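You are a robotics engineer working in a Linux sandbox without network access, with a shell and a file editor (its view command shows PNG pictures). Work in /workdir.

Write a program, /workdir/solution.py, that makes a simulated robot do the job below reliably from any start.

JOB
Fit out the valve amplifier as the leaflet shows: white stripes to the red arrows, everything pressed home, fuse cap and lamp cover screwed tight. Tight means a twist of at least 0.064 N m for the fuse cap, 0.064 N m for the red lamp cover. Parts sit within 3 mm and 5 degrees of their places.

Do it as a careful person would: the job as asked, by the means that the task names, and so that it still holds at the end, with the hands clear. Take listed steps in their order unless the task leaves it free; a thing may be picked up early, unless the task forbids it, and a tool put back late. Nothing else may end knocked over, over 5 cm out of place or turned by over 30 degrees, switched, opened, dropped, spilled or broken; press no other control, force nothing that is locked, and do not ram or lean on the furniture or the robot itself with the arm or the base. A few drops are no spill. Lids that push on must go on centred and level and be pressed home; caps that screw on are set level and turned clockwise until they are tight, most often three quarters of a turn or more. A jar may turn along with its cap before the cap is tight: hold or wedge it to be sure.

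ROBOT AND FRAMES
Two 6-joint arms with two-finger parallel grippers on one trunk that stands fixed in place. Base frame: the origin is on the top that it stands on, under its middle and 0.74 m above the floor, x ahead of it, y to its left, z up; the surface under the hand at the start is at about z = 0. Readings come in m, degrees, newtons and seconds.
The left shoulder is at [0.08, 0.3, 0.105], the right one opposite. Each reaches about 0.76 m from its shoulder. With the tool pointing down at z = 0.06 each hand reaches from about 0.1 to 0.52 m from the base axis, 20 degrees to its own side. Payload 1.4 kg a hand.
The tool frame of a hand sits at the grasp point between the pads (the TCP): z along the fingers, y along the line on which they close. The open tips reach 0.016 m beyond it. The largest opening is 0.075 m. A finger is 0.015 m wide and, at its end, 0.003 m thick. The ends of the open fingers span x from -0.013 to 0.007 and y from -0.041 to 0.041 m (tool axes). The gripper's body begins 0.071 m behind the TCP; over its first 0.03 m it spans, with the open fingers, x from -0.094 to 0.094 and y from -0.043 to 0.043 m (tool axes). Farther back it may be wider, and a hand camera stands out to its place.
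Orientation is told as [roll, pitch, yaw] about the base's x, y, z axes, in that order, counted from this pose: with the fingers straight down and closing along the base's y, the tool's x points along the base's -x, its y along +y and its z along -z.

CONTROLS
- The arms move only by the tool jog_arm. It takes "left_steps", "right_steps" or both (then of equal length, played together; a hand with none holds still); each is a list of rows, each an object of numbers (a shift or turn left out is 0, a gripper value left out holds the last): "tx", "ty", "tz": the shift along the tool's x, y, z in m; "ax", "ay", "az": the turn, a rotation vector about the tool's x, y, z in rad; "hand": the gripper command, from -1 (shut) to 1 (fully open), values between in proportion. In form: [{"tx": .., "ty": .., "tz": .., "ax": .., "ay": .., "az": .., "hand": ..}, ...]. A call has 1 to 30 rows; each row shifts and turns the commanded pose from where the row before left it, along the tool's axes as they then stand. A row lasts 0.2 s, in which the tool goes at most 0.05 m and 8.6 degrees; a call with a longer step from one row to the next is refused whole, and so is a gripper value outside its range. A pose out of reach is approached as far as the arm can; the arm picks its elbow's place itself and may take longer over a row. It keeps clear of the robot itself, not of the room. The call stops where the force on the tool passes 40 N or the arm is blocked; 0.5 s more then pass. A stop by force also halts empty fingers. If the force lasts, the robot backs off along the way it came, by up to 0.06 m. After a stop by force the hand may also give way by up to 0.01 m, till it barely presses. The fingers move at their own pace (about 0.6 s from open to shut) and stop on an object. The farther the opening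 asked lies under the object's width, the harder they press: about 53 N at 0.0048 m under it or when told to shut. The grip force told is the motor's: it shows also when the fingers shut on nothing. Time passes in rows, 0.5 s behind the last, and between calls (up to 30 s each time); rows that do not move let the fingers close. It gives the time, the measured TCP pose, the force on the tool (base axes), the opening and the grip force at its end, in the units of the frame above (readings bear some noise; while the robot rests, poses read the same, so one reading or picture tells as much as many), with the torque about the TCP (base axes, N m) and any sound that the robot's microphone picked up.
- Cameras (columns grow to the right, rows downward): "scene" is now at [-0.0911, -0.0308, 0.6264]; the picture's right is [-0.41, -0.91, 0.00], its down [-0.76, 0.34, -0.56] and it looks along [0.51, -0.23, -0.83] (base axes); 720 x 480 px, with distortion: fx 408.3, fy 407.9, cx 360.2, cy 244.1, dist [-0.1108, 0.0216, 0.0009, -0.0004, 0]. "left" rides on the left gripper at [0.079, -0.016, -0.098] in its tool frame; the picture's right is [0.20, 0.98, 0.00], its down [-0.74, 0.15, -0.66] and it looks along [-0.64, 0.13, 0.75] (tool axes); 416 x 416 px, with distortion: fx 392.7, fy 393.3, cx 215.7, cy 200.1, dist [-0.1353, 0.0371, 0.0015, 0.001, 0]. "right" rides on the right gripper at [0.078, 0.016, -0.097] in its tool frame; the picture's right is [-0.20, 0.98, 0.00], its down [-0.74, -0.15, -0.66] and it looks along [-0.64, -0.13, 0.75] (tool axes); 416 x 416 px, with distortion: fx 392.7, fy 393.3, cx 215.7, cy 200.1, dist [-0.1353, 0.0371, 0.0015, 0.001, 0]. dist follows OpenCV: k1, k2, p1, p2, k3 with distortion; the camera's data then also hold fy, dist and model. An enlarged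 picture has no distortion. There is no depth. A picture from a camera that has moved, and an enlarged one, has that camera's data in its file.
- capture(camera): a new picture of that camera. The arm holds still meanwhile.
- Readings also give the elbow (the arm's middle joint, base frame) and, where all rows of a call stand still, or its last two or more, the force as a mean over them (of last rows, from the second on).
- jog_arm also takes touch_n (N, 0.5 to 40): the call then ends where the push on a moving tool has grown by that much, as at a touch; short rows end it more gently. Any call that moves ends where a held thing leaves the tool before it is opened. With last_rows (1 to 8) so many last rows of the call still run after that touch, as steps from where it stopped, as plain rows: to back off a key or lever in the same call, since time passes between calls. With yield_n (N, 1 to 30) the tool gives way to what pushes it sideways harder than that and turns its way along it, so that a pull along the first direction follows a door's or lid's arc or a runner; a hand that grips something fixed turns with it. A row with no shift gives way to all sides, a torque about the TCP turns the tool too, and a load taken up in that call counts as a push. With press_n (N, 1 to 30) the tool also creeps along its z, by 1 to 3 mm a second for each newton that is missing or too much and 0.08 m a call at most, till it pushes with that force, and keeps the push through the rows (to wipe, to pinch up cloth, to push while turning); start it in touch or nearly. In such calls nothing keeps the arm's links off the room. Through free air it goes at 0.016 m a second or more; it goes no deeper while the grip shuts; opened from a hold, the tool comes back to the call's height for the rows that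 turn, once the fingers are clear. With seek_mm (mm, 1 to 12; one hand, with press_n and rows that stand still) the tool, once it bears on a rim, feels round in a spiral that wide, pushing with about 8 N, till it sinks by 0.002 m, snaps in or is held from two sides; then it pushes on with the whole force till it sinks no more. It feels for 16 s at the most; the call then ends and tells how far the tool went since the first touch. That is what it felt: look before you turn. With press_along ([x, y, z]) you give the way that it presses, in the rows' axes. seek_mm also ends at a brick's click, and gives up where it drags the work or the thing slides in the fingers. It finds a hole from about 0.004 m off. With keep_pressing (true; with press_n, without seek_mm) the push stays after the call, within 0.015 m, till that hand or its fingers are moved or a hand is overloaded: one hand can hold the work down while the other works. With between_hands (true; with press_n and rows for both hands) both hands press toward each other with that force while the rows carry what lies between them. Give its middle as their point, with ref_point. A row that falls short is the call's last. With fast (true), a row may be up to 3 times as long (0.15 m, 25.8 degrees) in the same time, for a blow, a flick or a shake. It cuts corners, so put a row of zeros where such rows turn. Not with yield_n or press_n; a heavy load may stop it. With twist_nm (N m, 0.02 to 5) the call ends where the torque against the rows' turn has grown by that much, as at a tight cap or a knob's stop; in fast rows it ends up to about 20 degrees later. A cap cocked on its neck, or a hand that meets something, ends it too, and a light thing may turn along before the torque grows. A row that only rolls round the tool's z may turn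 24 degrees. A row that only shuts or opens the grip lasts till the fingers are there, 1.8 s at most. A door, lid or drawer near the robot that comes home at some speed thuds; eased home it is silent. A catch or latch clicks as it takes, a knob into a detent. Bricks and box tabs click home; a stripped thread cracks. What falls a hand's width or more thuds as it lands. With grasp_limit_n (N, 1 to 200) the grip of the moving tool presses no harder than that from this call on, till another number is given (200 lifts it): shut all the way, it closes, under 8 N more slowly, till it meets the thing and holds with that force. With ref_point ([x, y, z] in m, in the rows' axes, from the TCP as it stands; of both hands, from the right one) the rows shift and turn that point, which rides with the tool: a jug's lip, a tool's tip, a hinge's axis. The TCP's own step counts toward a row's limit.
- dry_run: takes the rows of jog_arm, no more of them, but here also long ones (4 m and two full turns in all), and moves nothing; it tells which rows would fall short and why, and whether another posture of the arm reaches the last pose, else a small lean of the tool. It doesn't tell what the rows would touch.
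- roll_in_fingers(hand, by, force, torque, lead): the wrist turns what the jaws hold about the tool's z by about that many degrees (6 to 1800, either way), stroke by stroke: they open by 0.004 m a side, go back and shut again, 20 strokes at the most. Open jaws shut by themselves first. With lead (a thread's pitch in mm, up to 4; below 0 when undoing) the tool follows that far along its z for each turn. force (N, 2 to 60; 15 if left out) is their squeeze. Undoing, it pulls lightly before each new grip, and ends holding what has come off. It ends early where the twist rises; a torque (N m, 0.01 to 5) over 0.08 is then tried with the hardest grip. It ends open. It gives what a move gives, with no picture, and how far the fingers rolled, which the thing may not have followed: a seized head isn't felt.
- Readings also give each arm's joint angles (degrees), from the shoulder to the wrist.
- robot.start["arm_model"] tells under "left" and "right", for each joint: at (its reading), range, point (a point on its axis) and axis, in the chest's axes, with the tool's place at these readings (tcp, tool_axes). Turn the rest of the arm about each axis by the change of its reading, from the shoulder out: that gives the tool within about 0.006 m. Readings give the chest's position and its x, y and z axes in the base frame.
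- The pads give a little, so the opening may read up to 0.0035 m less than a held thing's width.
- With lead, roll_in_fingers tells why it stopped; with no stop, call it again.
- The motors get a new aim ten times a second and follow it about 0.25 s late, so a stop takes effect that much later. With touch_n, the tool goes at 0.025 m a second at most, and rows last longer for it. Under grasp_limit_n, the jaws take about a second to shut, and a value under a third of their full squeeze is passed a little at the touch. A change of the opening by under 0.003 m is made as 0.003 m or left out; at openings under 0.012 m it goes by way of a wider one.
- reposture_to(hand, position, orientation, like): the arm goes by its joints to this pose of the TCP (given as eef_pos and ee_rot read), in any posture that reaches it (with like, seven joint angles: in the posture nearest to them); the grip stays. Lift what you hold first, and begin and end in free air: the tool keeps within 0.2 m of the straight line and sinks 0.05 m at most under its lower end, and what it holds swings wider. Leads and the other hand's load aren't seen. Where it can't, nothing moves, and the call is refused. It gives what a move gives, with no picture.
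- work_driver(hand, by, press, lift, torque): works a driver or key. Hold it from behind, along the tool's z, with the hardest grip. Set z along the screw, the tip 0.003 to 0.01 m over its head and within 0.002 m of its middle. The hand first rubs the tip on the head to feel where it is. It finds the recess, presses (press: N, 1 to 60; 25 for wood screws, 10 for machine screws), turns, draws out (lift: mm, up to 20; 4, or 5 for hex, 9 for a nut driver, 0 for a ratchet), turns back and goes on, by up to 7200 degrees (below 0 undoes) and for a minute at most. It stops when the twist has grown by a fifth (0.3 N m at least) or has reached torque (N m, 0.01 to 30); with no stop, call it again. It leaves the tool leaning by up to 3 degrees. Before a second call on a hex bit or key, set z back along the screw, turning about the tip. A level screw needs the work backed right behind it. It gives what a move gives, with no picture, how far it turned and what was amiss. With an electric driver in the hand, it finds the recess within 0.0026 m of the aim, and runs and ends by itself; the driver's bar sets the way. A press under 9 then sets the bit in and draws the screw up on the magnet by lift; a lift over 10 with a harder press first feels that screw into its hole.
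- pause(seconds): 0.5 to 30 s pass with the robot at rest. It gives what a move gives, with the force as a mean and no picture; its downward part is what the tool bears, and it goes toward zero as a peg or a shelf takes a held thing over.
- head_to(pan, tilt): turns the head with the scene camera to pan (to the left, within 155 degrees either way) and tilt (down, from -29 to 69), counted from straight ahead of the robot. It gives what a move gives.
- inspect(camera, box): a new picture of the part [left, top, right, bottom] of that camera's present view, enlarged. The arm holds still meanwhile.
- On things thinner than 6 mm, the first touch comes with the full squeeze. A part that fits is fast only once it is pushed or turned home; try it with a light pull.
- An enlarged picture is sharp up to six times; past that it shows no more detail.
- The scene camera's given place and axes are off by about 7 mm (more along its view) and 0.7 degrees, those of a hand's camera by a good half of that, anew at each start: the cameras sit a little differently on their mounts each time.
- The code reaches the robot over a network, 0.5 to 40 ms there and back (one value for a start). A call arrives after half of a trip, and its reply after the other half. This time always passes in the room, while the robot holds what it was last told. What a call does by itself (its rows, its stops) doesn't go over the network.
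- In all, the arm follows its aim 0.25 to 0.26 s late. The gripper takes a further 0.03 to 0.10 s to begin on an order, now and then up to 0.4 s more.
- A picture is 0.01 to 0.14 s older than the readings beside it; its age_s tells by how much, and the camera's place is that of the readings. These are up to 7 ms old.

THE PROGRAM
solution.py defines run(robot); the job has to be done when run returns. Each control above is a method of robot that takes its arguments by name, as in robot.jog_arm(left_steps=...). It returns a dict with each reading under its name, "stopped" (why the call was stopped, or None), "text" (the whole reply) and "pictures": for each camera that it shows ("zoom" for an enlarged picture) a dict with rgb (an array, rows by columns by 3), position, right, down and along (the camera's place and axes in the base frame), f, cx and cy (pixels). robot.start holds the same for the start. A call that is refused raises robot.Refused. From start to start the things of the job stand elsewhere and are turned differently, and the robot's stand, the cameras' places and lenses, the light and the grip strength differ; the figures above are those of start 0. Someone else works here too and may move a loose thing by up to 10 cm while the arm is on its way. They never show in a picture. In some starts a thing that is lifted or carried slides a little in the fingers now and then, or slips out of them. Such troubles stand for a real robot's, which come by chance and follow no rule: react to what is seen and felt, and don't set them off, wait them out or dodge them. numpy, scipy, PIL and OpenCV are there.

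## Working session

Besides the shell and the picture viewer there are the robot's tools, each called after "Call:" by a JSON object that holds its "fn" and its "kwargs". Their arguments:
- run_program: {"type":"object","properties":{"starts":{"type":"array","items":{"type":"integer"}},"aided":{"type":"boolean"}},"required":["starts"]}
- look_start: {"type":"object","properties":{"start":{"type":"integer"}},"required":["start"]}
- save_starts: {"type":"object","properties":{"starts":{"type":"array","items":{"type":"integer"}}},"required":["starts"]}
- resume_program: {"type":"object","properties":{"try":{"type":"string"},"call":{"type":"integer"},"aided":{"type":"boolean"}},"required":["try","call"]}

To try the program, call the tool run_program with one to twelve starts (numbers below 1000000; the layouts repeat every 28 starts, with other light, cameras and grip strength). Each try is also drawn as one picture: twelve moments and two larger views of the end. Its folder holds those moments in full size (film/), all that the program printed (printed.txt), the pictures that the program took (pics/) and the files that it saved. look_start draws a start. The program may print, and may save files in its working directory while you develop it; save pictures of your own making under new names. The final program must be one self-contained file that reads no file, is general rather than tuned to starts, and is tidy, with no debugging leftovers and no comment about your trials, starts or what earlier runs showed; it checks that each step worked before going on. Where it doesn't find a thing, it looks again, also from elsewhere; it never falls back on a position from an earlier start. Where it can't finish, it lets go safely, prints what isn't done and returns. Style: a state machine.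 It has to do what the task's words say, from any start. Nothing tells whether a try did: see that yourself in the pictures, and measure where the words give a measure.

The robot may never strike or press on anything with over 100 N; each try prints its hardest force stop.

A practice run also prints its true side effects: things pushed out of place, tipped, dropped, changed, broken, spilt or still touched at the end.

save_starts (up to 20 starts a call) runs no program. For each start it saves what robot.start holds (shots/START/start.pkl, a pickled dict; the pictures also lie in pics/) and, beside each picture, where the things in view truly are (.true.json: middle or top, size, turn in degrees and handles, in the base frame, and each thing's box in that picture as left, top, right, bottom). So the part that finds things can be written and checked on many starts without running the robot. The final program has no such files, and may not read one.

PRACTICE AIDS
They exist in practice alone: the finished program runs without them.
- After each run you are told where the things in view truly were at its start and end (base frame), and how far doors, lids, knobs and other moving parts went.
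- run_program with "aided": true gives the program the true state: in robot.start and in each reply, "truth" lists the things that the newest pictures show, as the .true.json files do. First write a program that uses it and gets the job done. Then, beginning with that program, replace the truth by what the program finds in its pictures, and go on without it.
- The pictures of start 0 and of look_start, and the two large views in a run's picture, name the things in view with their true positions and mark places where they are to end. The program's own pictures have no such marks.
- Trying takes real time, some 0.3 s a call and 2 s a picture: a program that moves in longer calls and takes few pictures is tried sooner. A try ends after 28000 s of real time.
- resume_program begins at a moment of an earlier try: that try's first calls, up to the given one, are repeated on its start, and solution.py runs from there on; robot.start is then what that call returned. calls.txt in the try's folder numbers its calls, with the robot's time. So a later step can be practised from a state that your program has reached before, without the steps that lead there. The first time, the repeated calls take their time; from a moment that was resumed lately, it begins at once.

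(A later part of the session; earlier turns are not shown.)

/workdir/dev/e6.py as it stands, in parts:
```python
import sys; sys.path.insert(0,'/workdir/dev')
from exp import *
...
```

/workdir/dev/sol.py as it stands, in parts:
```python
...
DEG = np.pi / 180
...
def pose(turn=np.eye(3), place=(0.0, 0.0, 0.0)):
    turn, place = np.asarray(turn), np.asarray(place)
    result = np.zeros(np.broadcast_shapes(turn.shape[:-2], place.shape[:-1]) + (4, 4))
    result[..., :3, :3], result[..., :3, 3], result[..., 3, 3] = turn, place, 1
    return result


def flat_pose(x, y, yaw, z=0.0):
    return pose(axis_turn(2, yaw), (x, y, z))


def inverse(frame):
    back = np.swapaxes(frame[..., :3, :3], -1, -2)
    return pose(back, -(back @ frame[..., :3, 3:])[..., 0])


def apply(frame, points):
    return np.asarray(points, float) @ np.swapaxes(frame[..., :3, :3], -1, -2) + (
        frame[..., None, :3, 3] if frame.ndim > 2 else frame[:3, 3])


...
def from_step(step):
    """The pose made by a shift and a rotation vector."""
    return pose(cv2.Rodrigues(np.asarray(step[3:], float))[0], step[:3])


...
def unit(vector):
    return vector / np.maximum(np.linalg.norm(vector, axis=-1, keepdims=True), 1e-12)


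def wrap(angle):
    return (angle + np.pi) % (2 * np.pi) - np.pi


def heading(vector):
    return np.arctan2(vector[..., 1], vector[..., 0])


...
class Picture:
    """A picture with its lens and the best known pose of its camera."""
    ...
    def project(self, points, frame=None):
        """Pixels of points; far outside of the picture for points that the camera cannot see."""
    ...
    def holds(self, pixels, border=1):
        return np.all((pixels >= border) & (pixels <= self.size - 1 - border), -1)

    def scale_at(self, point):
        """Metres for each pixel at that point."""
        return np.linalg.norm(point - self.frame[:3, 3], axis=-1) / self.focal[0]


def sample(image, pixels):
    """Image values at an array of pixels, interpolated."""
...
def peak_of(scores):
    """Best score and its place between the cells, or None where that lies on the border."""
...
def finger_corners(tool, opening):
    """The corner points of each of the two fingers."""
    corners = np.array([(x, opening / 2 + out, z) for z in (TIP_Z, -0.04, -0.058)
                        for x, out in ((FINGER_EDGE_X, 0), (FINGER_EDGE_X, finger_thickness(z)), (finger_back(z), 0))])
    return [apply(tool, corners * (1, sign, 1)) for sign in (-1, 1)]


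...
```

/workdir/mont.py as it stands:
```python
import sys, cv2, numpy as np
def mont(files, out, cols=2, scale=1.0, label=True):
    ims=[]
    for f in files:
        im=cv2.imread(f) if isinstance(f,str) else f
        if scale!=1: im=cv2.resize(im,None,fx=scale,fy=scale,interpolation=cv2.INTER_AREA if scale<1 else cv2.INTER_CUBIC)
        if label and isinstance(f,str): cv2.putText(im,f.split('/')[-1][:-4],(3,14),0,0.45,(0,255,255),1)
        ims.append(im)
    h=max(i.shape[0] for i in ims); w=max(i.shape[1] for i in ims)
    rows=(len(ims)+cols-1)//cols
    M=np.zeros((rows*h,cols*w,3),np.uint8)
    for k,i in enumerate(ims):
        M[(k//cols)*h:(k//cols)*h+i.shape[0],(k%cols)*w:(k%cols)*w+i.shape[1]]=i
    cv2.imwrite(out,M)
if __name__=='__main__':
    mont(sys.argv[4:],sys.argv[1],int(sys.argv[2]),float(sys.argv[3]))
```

```bash
cd /workdir; cat > dev/data.py <<'E'
import sys,glob,pickle,time,warnings; sys.path.insert(0,'/workdir/dev'); sys.path.insert(0,'/workdir'); warnings.simplefilter('ignore')
from sol import *
from mont import mont
np.set_printoptions(precision=1,suppress=True,linewidth=200)
def thaw(d):
    p=Picture.__new__(Picture); p.__dict__.update(d); p.rgb=cv2.imdecode(d['rgb'],1); return p
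def load(i,pics=True):
    f=[f for n in (14,15,16,17) for f in glob.glob(f'/workdir/runs/0{n}_start{i}/rec.pkl')][-1]
    D=pickle.load(open(f,'rb')); T={}
    for r in D['rec']:
        if pics: r['p']=thaw(r['pic'])
        for t in r['truth']:
            if 'centre' in t and not any(u['name']==t['name'] and np.linalg.norm(np.subtract(u['centre'],t['centre']))<.01 for u in T.values()): T[len(T)]=t
    D['truth']=list(T.values()); D['chassis']=D['rec'][-1]['chassis']; D['start']=pickle.load(open(f'/workdir/shots/{i}/start.pkl','rb'))
    return D
E
cd /tmp/w; cat > t.py <<'E'
from data import *
import collections
fx=collections.defaultdict(list); ex=[]
for i in range(28):
    D=load(i,False); ch=D['chassis']; n=0
    for t in D['truth']:
        loc=apply(inverse(ch),t['centre'])
        if max(t['size'])>.12: fx[t['name']].append([*(loc*1000),wrap(t['yaw']*DEG+np.pi/2-heading(ch[:3,0]))/DEG,*np.array(t['size'])*1000,t['tilt']])
        else: n+=1; ex.append(loc*1000)
        if t['name']=='white fuse': fx['fuse'].append([*(loc*1000),0])
    print(i,n,end='; ')
print()
for k,v in fx.items(): v=np.array(v); print(k,len(v),'\n min',v.min(0),'\n med',np.median(v,0),'\n max',v.max(0))
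print(np.min(ex,0),np.max(ex,0))
E
PYTHONPATH=/workdir/dev python3 t.py; grep -c TROUBLE /workdir/runs/01[67]*/log.txt | grep -v ":0"
```

```text
Traceback (most recent call last):
  File "/tmp/w/t.py", line 1, in <module>
    from data import *
  File "/workdir/dev/data.py", line 2, in <module>
    from sol import *
  File "/workdir/dev/sol.py", line 5, in <module>
    import cv2
ModuleNotFoundError: No module named 'cv2'
```

```bash
cd /tmp/w; echo $PYTHONPATH; ln -sf /workdir/dev/data.py data.py; python3 t.py; grep -c TROUBLE /workdir/runs/01[67]*/log.txt | grep -v ":0"
```

```text
0 19; 1 18; Traceback (most recent call last):
  File "/tmp/w/t.py", line 8, in <module>
    if max(t['size'])>.12: fx[t['name']].append([*(loc*1000),wrap(t['yaw']*DEG+np.pi/2-heading(ch[:3,0]))/DEG,*np.array(t['size'])*1000,t['tilt']])
           ~^^^^^^^^
KeyError: 'size'
```

```bash
cd /tmp/w; cat > t.py <<'E'
from data import *
import collections
fx=collections.defaultdict(list); ex=[]; shown=set()
for i in range(28):
    D=load(i,False); ch=D['chassis']; n=0
    for t in D['truth']:
        loc=apply(inverse(ch),t['centre'])
        if 'size' not in t or max(t['size'])>.12:
            if t['name'] not in shown: shown.add(t['name']); print(t)
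            fx[t['name']].append([*(loc*1000),wrap(t.get('yaw',0)*DEG+np.pi/2-heading(ch[:3,0]))/DEG])
        else: n+=1; ex.append(loc*1000)
        if t['name']=='white fuse': fx['fuse'].append([*(loc*1000),0])
    print(i,n,end='; ')
print()
for k,v in fx.items(): v=np.array(v); print(k,len(v),' min',v.min(0),' med',np.median(v,0),' max',v.max(0))
print(np.min(ex,0),np.max(ex,0))
E
python3 t.py; grep -c TROUBLE /workdir/runs/01[67]*/log.txt | grep -v ":0"
```

```text
{'name': 'amplifier chassis', 'centre': [0.345, -0.28, 0.062], 'size': [0.38, 0.19, 0.123], 'yaw': -90.0, 'tilt': 0, 'foot_top_z': [0.0, 0.123]}
0 19; 1 18; {'name': 'valve rack', 'centre': [0.36, 0.36, 0.011], 'size': [0.124, 0.248, 0.022], 'yaw': -90.0, 'tilt': 0, 'foot_top_z': [0.0, 0.022]}
{'name': 'amplifier leaflet', 'centre': [0.619, 0.07, 0.133], 'size': [0.42, 0.193, 0.265], 'yaw': -90.0, 'tilt': 0, 'foot_top_z': [0.0, 0.265]}
{'name': 'amplifier parts board', 'centre': [0.36, -0.228, 0.01], 'size': [0.14, 0.248, 0.02], 'yaw': -90.0, 'tilt': 0, 'foot_top_z': [0.0, 0.02]}
{'name': 'red t-shirt', 'centre': [0.44, 0.579, 0.028], 'corners': [[0.349, 0.657, 0.013], [0.424, 0.468, 0.011], [0.556, 0.531, 0.007], [0.444, 0.679, 0.038]], 'top_z': 0.073, 'own_corners': [[0.377, 0.597, 0.002], [0.406, 0.51, 0.002], [0.436, 0.483, 0.001], [0.396, 0.661, 0.001]], 'lies_open': 0.2, 'neck': [0.539, 0.558, 0.002]}
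2 19; 3 19; 4 18; 5 19; 6 19; 7 19; 8 19; 9 19; 10 18; 11 18; 12 19; 13 19; 14 18; 15 18; 16 19; 17 19; 18 19; 19 19; 20 17; 21 19; 22 19; 23 19; 24 19; 25 19; 26 19; 27 19; 
fuse 28  min [-107.9 -268.6   24.     0. ]  med [ -75.4 -259.7   24.     0. ]  max [ -59.3 -240.4   24.     0. ]
amplifier chassis 26  min [ -7.1 -12.9  62.   -1.6]  med [ 2.3 -3.4 62.  -0. ]  max [14.2  9.5 62.   1.6]
valve rack 22  min [  3.8 271.8  11.   -2.2]  med [ 17.8 287.6  11.    0.3]  max [ 29.4 303.2  11.    1.7]
amplifier leaflet 22  min [235.5 -23.2 133.   -6.3]  med [277.1  -3.2 133.   -0. ]  max [289.7  14.1 133.    1.7]
amplifier parts board 22  min [ -16.  -304.7   10.    -3.3]  med [  17.  -300.4   10.    -0.1]  max [  33.7 -277.    10.     1.9]
red t-shirt 12  min [ 90.5 503.3  28.   89.7]  med [ 96.1 505.9  28.   89.9]  max [109.7 520.7  28.   91.6]
[-300.5 -481.6    8. ] [312.3 437.6  63. ]
```

```bash
cd /tmp/w; cat >> /workdir/dev/data.py <<'E'
def true_chassis(D):
    t=[t for t in D['truth'] if t['name']=='amplifier chassis']
    if t: return flat_pose(*t[0]['centre'][:2],(t[0]['yaw']+90)*DEG)@pose(place=(-.0045,.002,0))
E
cat > t.py <<'E'
from data import *
for i in range(28):
    D=load(i,False); ch=true_chassis(D)
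    if ch is None: print(i,'none',D['chassis'][:2,3]*1000); continue
    out=[]
    for n in ('amplifier leaflet','valve rack','amplifier parts board','red t-shirt'):
        t=[t for t in D['truth'] if t['name']==n]
        out.append('%s'%np.r_[apply(inverse(ch),t[0]['centre'])[:2]*1000,t[0].get('yaw',-90)+90].round().astype(int) if t else '-')
    d=inverse(ch)@D['chassis']
    print(i,(ch[:2,3]*1000).round(),'err',d[:2,3]*1000,'%.1f'%(heading(d[:3,0])/DEG),*out)
E
python3 t.py
```

```text
0 [ 340. -278.] err [8.2 1.8] -0.0 - - - -
1 none [ 348.8 -269.1]
2 [340.  72.] err [1.8 1.9] 0.3 [278  -2   0] [ 20 288   0] [  20 -300    0] [100 507   0]
3 [ 340. -278.] err [-9.8 -7.4] -1.5 [278  -2   0] [ 20 288   0] [  12 -310    0] -
4 [340. -78.] err [ 0.7 -7.1] -1.3 [284  -7   0] [ 20 288   0] [  20 -300    0] -
5 [ 290. -128.] err [1.9 3.2] 0.3 [278  -2   0] [ 20 288   0] [   7 -299   -3] [100 507   0]
6 [ 340. -278.] err [-1.4 -8.6] -1.5 [278  -2   0] [ 15 278  -1] [  20 -300    0] -
7 [ 340. -278.] err [10.8 11.1] 1.6 - - - -
8 [340.  22.] err [8.  2.6] 0.3 [244   5  -6] [ 27 303  -1] [  20 -300    0] [100 507   0]
9 [ 340. -178.] err [ 4.2 -4. ] -0.9 - - - -
10 [ 340. -178.] err [2.5 1.7] 0.0 [278  -2   0] [ 20 288   0] [  20 -300    0] -
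11 [ 340. -178.] err [ -6.8 -11.2] -1.4 [264 -10   0] [ 20 288   0] [  20 -300    0] [100 507   0]
12 [340. -78.] err [-9.7  0.4] 0.0 [278  -2   0] [ 20 288   0] [  20 -300    0] [100 507   0]
13 [ 340. -178.] err [-9.2  0.3] 0.1 [280 -20   0] [ 20 288   0] [  20 -300    0] [100 507   0]
14 [ 340. -178.] err [-3.1 -4.9] -0.9 [278  -2   0] [ 20 288   0] [   1 -282    1] [100 507   0]
15 [ 340. -178.] err [-4.   3.2] 1.2 [276 -14  -3] [ 18 307  -1] [  20 -300    0] -
16 [ 340. -278.] err [11.5  3.8] 0.6 [278  -2   0] [ 20 288   0] [  20 -300    0] -
17 [ 340. -178.] err [6.4 2.4] 0.1 [286   4  -1] [ 20 288   0] [  20 -300    0] [100 507   0]
18 none [ 331.2 -278.7]
19 [340.  22.] err [ 9.  -6.3] -1.3 [283  -6  -1] [ 20 288   0] [ -13 -297   -1] -
20 [ 340. -178.] err [-4.3  5. ] -0.7 [284  -8  -1] [ 20 288   0] [  20 -300    0] -
21 [ 340. -178.] err [-6.1 -4.6] -1.6 [278  -2   0] [ 20 288   0] [  20 -300    0] [100 507   0]
22 [ 340. -278.] err [9.1 7.5] 1.5 - - - -
23 [340. -78.] err [4.1 2.9] 0.2 [278  -2   0] [ 20 288   0] [  30 -290   -2] [100 507   0]
24 [340. -78.] err [1.  1.1] 0.3 [278  -7   2] [ 23 273   2] [   0 -285   -2] [100 507   0]
25 [ 340. -178.] err [7.5 3.6] 1.0 [278  -2   0] [ 20 288   0] [  20 -300    0] -
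26 [ 340. -178.] err [ 3.2 -3.9] -0.7 [276 -27   1] [ 20 288   0] [  30 -289   -2] [100 507   0]
27 [ 340. -278.] err [ 6.9 -1.6] -0.6 [283   9   0] [ 20 288   0] [  20 -300    0] -
```

```bash
cd /tmp/w; rm -f /tmp/a.png; cat >> /workdir/dev/data.py <<'E'
    return flat_pose(.3405,-.278,0)
def truths(D):
    G=D['chassis']@inverse(true_chassis(D)); out=[]
    for t in D['truth']:
        t=dict(t); t['c']=apply(G,t['centre']); t['y']=t.get('yaw',0)*DEG+heading(G[:3,0]); out.append(t)
    return out
def draw(im,p,pts,col=(0,255,0),closed=True,k=1):
    px=p.project(pts)
    if px.min()>-3000: cv2.polylines(im,[np.round((px*k+(k-1)/2)*16).astype(np.int32)],closed,col,1,cv2.LINE_AA,4)
def bgr(p,k=1): return cv2.resize(p.rgb[...,::-1].copy(),None,fx=k,fy=k,interpolation=cv2.INTER_CUBIC)
E
cat > t.py <<'E'
from data import *
ims=[]
for i in (8,12):
    D=load(i); T={t['name']:t for t in truths(D)}
    for p in (D['rec'][0]['p'],[r['p'] for r in D['rec'] if r['tag']=='cal'][1]):
        k=1.5 if p.camera=='scene' else 1.7; im=bgr(p,k)
        t=T['amplifier leaflet']; F=flat_pose(*t['c'][:2],t['y']+np.pi/2)
        for top,col in ((.0965,(0,255,0)),(.0375,(0,0,255))):
            for w in (.21,.185): draw(im,p,apply(F,[(-.0965,-w,0),(-.0965,w,0),(top,w,.265),(top,-w,.265)]),col,k=k)
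        for n,w,z in (('valve rack',.062,.022),('amplifier parts board',.07,.008)):
            t=T[n]; F=flat_pose(*t['c'][:2],t['y']+np.pi/2); draw(im,p,apply(F,[(-.124,-w,z),(-.124,w,z),(.124,w,z),(.124,-w,z)]),k=k)
        ims.append(im)
out=np.vstack([np.hstack([ims[2*j],np.pad(ims[2*j+1],((0,13),(0,0),(0,0)))]) for j in (0,1)])
cv2.imwrite('/tmp/a.png',out)
E
python3 t.py
```

```text
(no output)
```

View /tmp/a.png

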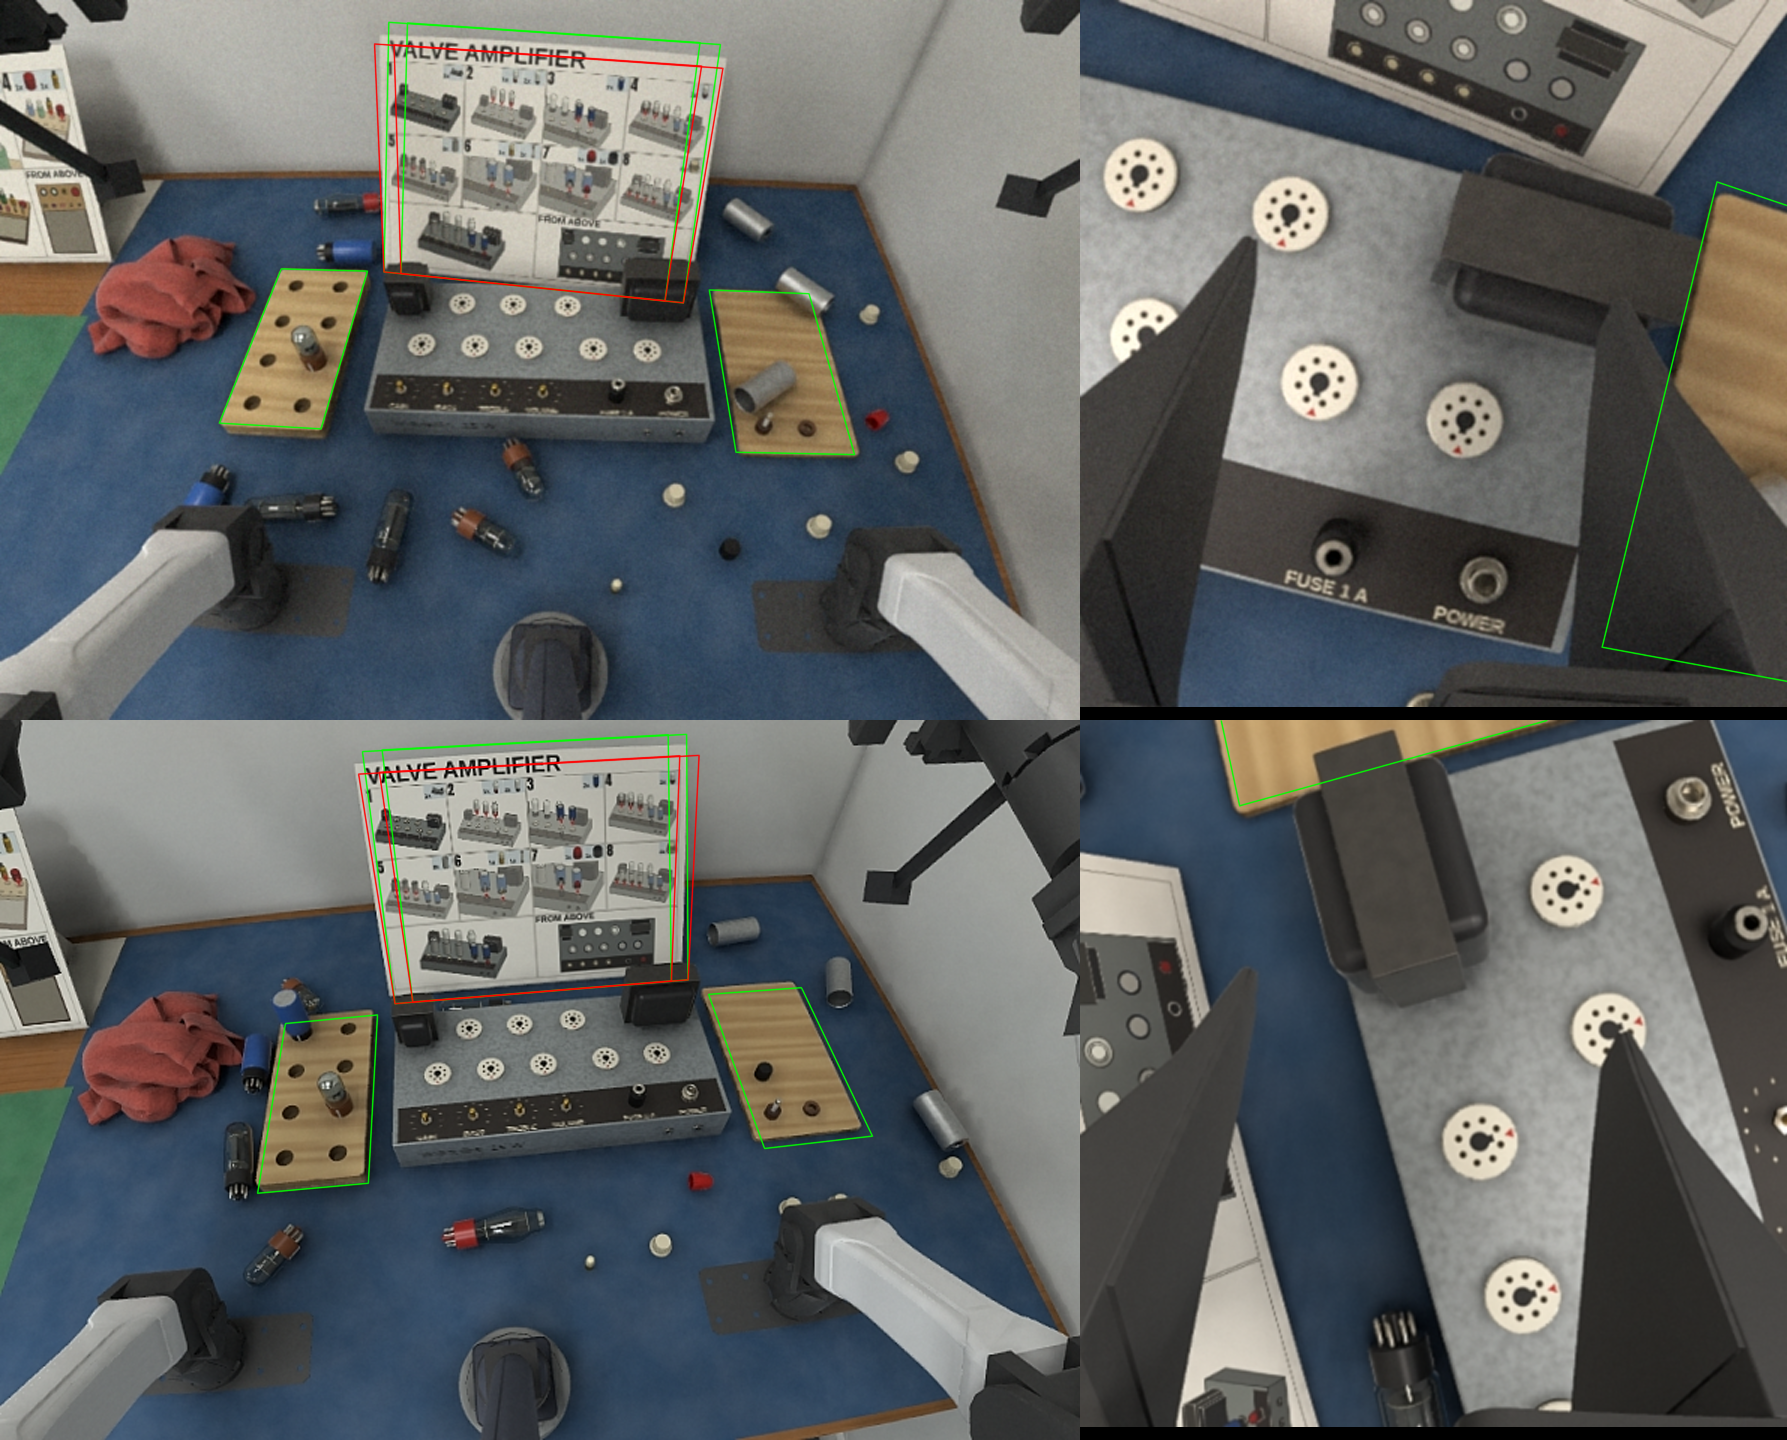

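```bash
cd /tmp/w; rm -f /tmp/a.png; cat > t.py <<'E'
from data import *
ims=[]
for i in (8,12,3):
    D=load(i)
    for S in SIDES:
        ps=[r['p'] for r in D['rec'] if r['tag']=='cal' and r['p'].camera==S]; p=ps[0]
        p.rgb=np.max([q.rgb for q in ps],0); p.frame=D['mount'][S]@from_step(D['state'][D['at'][S+' mount']])
        print(i,S,D['state'][D['at'][S+' mount']]*[1000,1000,1000,57,57,57],np.sqrt(np.diag(D['cov']))[D['at'][S+' mount']]*[1000,1000,1000,57,57,57])
        im=bgr(p,3)
        for c in finger_corners(pose(),.075):
            for j in range(3): draw(im,p,c[[j,j+3]],k=3)
            draw(im,p,c[:3],k=3)
            u,v=(p.project(c[0])*3).astype(int); ims.append(np.pad(im,((300,300),(300,300),(0,0)))[v+300-50:v+300+250,u+300-120:u+300+120].copy())
mont(ims,'/tmp/a.png',6,1,False)
E
python3 t.py
```

```text
8 left [ 2.5 -3.3 -2.4 -0.1 -0.1 -0.2] [0.8 0.3 1.5 0.1 0.2 0.3]
8 right [ 2.9  3.4 -7.2  0.7  0.5  0.2] [0.9 0.5 1.6 0.1 0.2 0.3]
12 left [ 0.5 -4.8  2.2  0.4  0.5  0.4] [0.9 0.6 1.9 0.1 0.2 0.3]
12 right [-3.9  1.  11.   0.   0.   0.1] [0.7 0.4 0.8 0.1 0.2 0.3]
3 left [-3.6 -0.7 10.2  0.  -0.1  0. ] [0.7 0.3 0.6 0.1 0.2 0.3]
3 right [0.6 2.  2.8 0.1 0.1 0. ] [0.7 0.4 0.8 0.1 0.2 0.3]
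```

View /tmp/a.png

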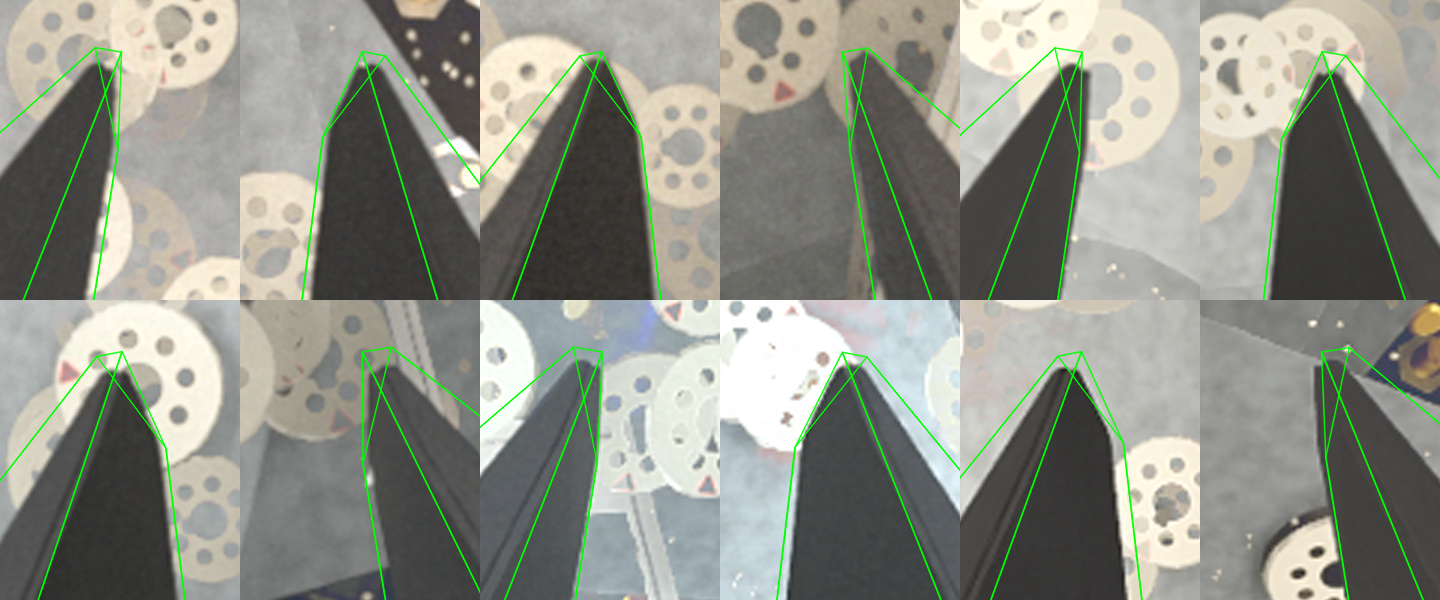

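```bash
cd /tmp/w; cat > t.py <<'E'
from data import *
from scipy.optimize import minimize
import os
if not os.path.exists('tips.pkl'):
    C=[]
    for i in range(28):
        D=load(i)
        for S in SIDES:
            ps=[r['p'] for r in D['rec'] if r['tag']=='cal' and r['p'].camera==S]; p=ps[0]
            p.rgb=np.max([q.rgb for q in ps],0); p.frame=D['mount'][S]@from_step(D['state'][D['at'][S+' mount']]); p.told=D['mount'][S]
            C.append((p,cv2.GaussianBlur(np.minimum(p.rgb.max(2),110).astype(np.float32),(0,0),.6),D['rec'][-1]['width'][S],D['state'][D['at'][S+' mount']]))
    pickle.dump(C,open('tips.pkl','wb'))
C=pickle.load(open('tips.pkl','rb'))
print('mount mean',np.mean([c[3] for c in C],0)*1000,'sd',np.std([c[3] for c in C],0)*1000)
def outline(v):
    xf,z,t0,t1,xb0,xb1,dy=v/1000
    return np.array([(xf,t1+dy,-.012),(xf,t0+dy,z),(xf,dy,z),(xb0,dy,z),(xb1,dy,-.012)])
def match(p,g,w,pts):
    out=[]
    for sg in (-1,1):
        px=p.project((pts+(0,w/2,0))*(1,sg,1)); c=np.round(px[2]).astype(int)+(0,15); H=26; R=14
        t=np.ones((8*(2*H+1),)*2,np.float32); cv2.fillPoly(t,[np.round((px-c+H+.5)*8-.5).astype(np.int32)],0); t=cv2.GaussianBlur(cv2.resize(t,None,fx=1/8,fy=1/8,interpolation=cv2.INTER_AREA),(0,0),1)
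        f=peak_of(cv2.matchTemplate(cv2.getRectSubPix(g,(2*(H+R)+1,)*2,tuple(map(float,c))),t,cv2.TM_CCOEFF_NORMED))
        out.append((0,0,0) if f is None else (f[0],*(f[1]-R)))
    return out
def cost(v,show=False):
    r=np.array([match(p,g,w,outline(v)) for p,g,w,_ in C]); ok=r[...,0]>.85
    m=np.array([[np.mean(r[s::2,f,1:][ok[s::2,f]],0) for f in (0,1)] for s in (0,1)])
    if show: print(np.sort(r[...,0].ravel())[::8]*100,m.ravel()*10,np.std(r[...,1:][ok],0))
    return -np.mean(np.sort(r[...,0].ravel())[30:])+.003*np.mean(m**2)
v=np.array([6,15,2,8,-7,-32,0.]); print(cost(v,True))
r=minimize(cost,v,method='Nelder-Mead',options=dict(maxfev=250,initial_simplex=np.r_[[v],v+np.eye(7)*[1,1,1,2,1,3,.5]])); print(r.x.round(2).tolist(),cost(r.x,True))
E
time python3 t.py
```

```text
mount mean [-0.2  0.1  0.2  3.7  2.3  1.9] sd [2.6 2.3 4.7 4.7 4.2 4.2]
[72.3 91.7 94.1 94.8 95.3 95.8 96.4 96.7 97.  97.6 98.1 98.4 98.7 98.9] [ 0.8 -6.6 10.   5.8 12.7 -6.  -9.6  4.7] [2.5 2.1]
-0.9722226277209495
[ 0.  93.2 94.9 95.7 96.1 96.5 97.2 97.7 97.9 98.3 98.6 98.9 99.  99.2] [ -0.6  -0.7   4.4   1.9   7.3  -2.1 -10.1  -0.5] [2.5 2.1]
[5.6, 15.2, 2.55, 7.23, -4.73, -31.72, 0.16] -0.9797066582189181
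real	0m19.810s
user	0m19.719s
sys	0m0.259s
```

```bash
cd /tmp/w; rm -f /tmp/a.png
cat > t.py <<'E'
from data import *
ims={}
for i in (12,3,25,4,8,27,2):
    D=load(i)
    for r in D['rec']:
        if r['tag']!='tile': continue
        D['chassis']=r['chassis']; p=r['p']
        for t in truths(D):
            if 'size' not in t or max(t['size'])>.12 or not p.holds(p.project(t['c']),90): continue
            a=np.array([np.cos(t['y']-np.pi/2),np.sin(t['y']-np.pi/2),0]) if t['tilt']>45 else UP
            v=unit(p.frame[:3,3]-t['c']); sc=abs(a@v) if t['tilt']>45 else abs(a@v)*.3
            u,w=np.meshgrid(np.arange(-.07,.07,.00025),np.arange(-.03,.03,.00025))
            im=sample(p.rgb,p.project(t['c']+u[...,None]*a+w[...,None]*unit(np.cross(a,v))))[...,::-1].copy()
            im=np.clip(im*1.3,0,255).astype(np.uint8); im[::20,::20]=(0,255,255)
            ims.setdefault(t['name'],[]).append((sc+p.scale_at(t['c'])*1000,len(ims.get(t['name'],[])),im))
out=[]
for k in ('rectifier valve','tall valve','short valve','blue capacitor','valve shield'): out+=[x[2] for x in sorted(ims[k])[:3]]
for k in ('red lamp cover','cream knob','fuse cap'): out.append(np.hstack([x[2][:,187:373] for x in sorted(ims[k])[:3]]))
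mont(out,'/tmp/a.png',3,1,False)
E
python3 t.py
```

```text
(no output)
```

View /tmp/a.png

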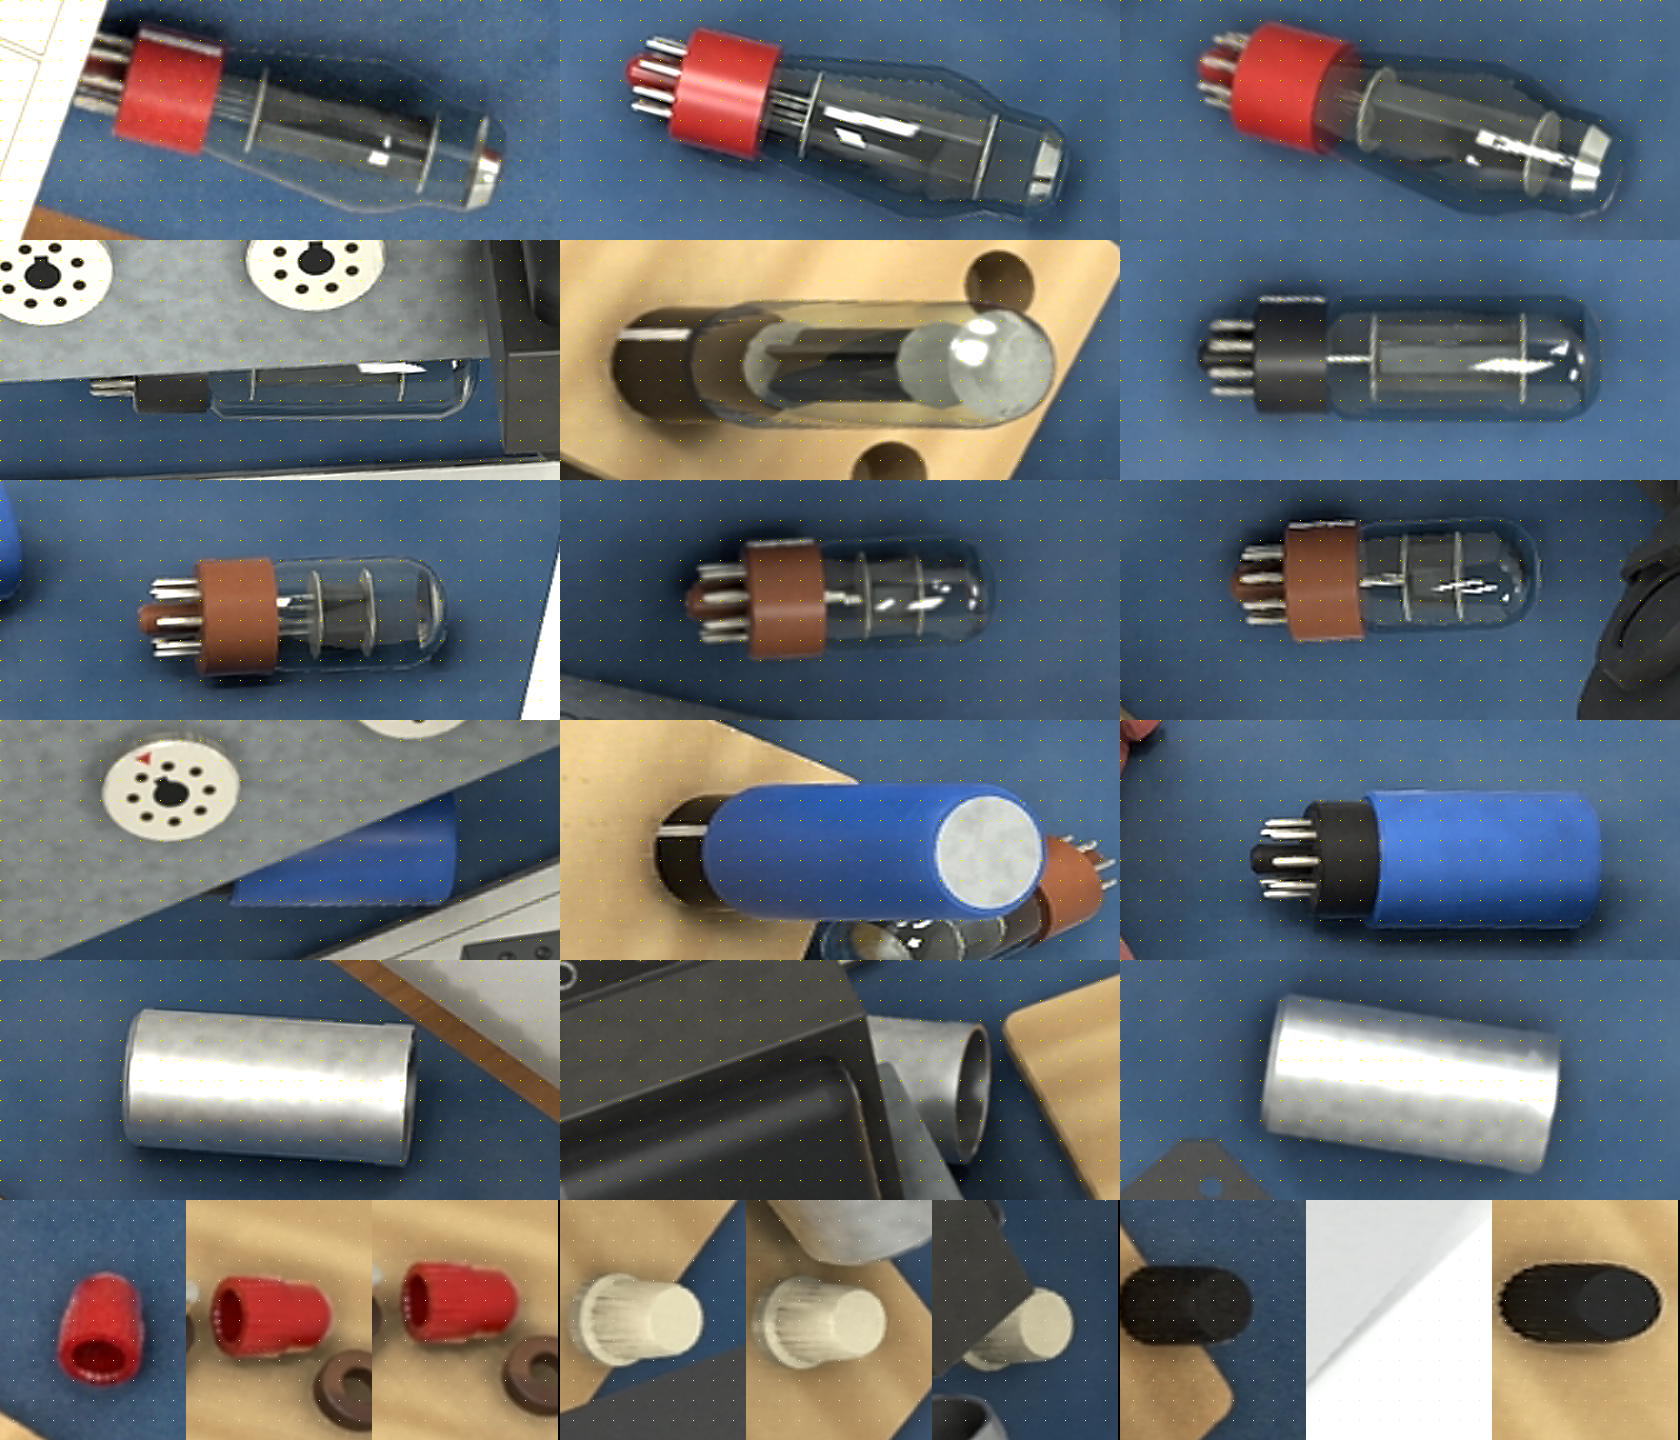

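```bash
cd /tmp/w; cat > t.py <<'E'
from data import *
ring=np.array([(x+.0125*np.cos(a),y+.0125*np.sin(a),SOCKET_Z) for x,y in FRONT_SOCKETS+BACK_SOCKETS for a in (0,.8,1.6,2.4,3.9,4.7,5.5)])
deck=np.array([(x,y,DECK_Z) for x in(-.028,.03) for y in np.arange(-.08,.12,.01)])
for i in (0,1,2,3,5,7,9,13,21):
    D=load(i); o=[]
    for cam in ('scene','left','right'):
        W=[];M=[];K=[]
        for r in D['rec']:
            p=r['p']
            if p.camera!=cam or r['tag'] not in('cal','chassis'): continue
            px=p.project(apply(r['chassis'],ring)); c=sample(p.rgb,px[p.holds(px)]); W.append(np.median(c[c.sum(1)>.6*c.sum(1).max()],0))
            px=p.project(apply(r['chassis'],deck)); c=sample(p.rgb,px[p.holds(px)]); K.append(np.median(c[c.sum(1)>.6*c.sum(1).max()],0))
            f=p.rgb.reshape(-1,3)[::7].astype(float); m=f[(f[:,2]>1.6*f[:,0])&(f[:,2]>50)]; M.append(np.median(m,0))
        W=np.array(W); w=np.median(W,0); o.append('%s W%s(%d-%d) deck%s mat%s'%(cam[0],w.astype(int),W[:,1].min(),W[:,1].max(),(np.median(K,0)/w*200).astype(int),(np.median(M,0)/w*200).astype(int)))
    print(i,*o)
E
python3 t.py
```

```text
0 s W[217 213 196](213-213) deck[122 129 140] mat[44 62 90] l W[218 209 189](199-234) deck[123 131 142] mat[43 62 90] r W[196 187 168](186-219) deck[119 127 138] mat[48 69 99]
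1 s W[235 225 207](225-225) deck[123 130 141] mat[44 63 90] l W[209 197 173](181-247) deck[124 131 142] mat[ 49  69 101] r W[194 175 147](152-182) deck[125 132 144] mat[37 57 84]
2 s W[230 227 207](227-227) deck[123 130 140] mat[42 59 84] l W[204 195 175](175-224) deck[132 141 153] mat[ 49  70 100] r W[210 209 190](188-239) deck[121 127 138] mat[46 65 93]
3 s W[242 241 222](241-241) deck[125 131 140] mat[43 60 85] l W[242 250 240](242-254) deck[123 130 140] mat[46 65 92] r W[208 198 178](186-236) deck[124 131 142] mat[48 67 97]
5 s W[211 212 196](212-212) deck[123 129 140] mat[41 58 84] l W[210 206 190](188-224) deck[124 132 144] mat[40 58 83] r W[176 174 161](161-198) deck[117 125 137] mat[41 60 86]
7 s W[254 244 213](244-244) deck[129 130 140] mat[44 61 88] l W[225 210 184](192-236) deck[120 125 135] mat[44 64 93] r W[217 204 178](188-252) deck[133 142 153] mat[46 67 96]
9 s W[207 200 177](200-200) deck[122 129 140] mat[41 57 84] l W[226 215 192](197-224) deck[121 126 136] mat[41 58 84] r W[196 188 168](161-214) deck[117 123 134] mat[43 61 89]
13 s W[222 213 196](213-213) deck[124 130 139] mat[44 60 86] l W[236 221 193](209-245) deck[126 133 144] mat[47 67 96] r W[207 203 183](178-238) deck[116 124 134] mat[48 67 96]
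21 s W[229 227 206](227-227) deck[123 130 139] mat[45 64 92] l W[248 237 211](225-255) deck[124 130 141] mat[43 61 88] r W[205 195 176](177-234) deck[114 122 132] mat[48 67 97]
```

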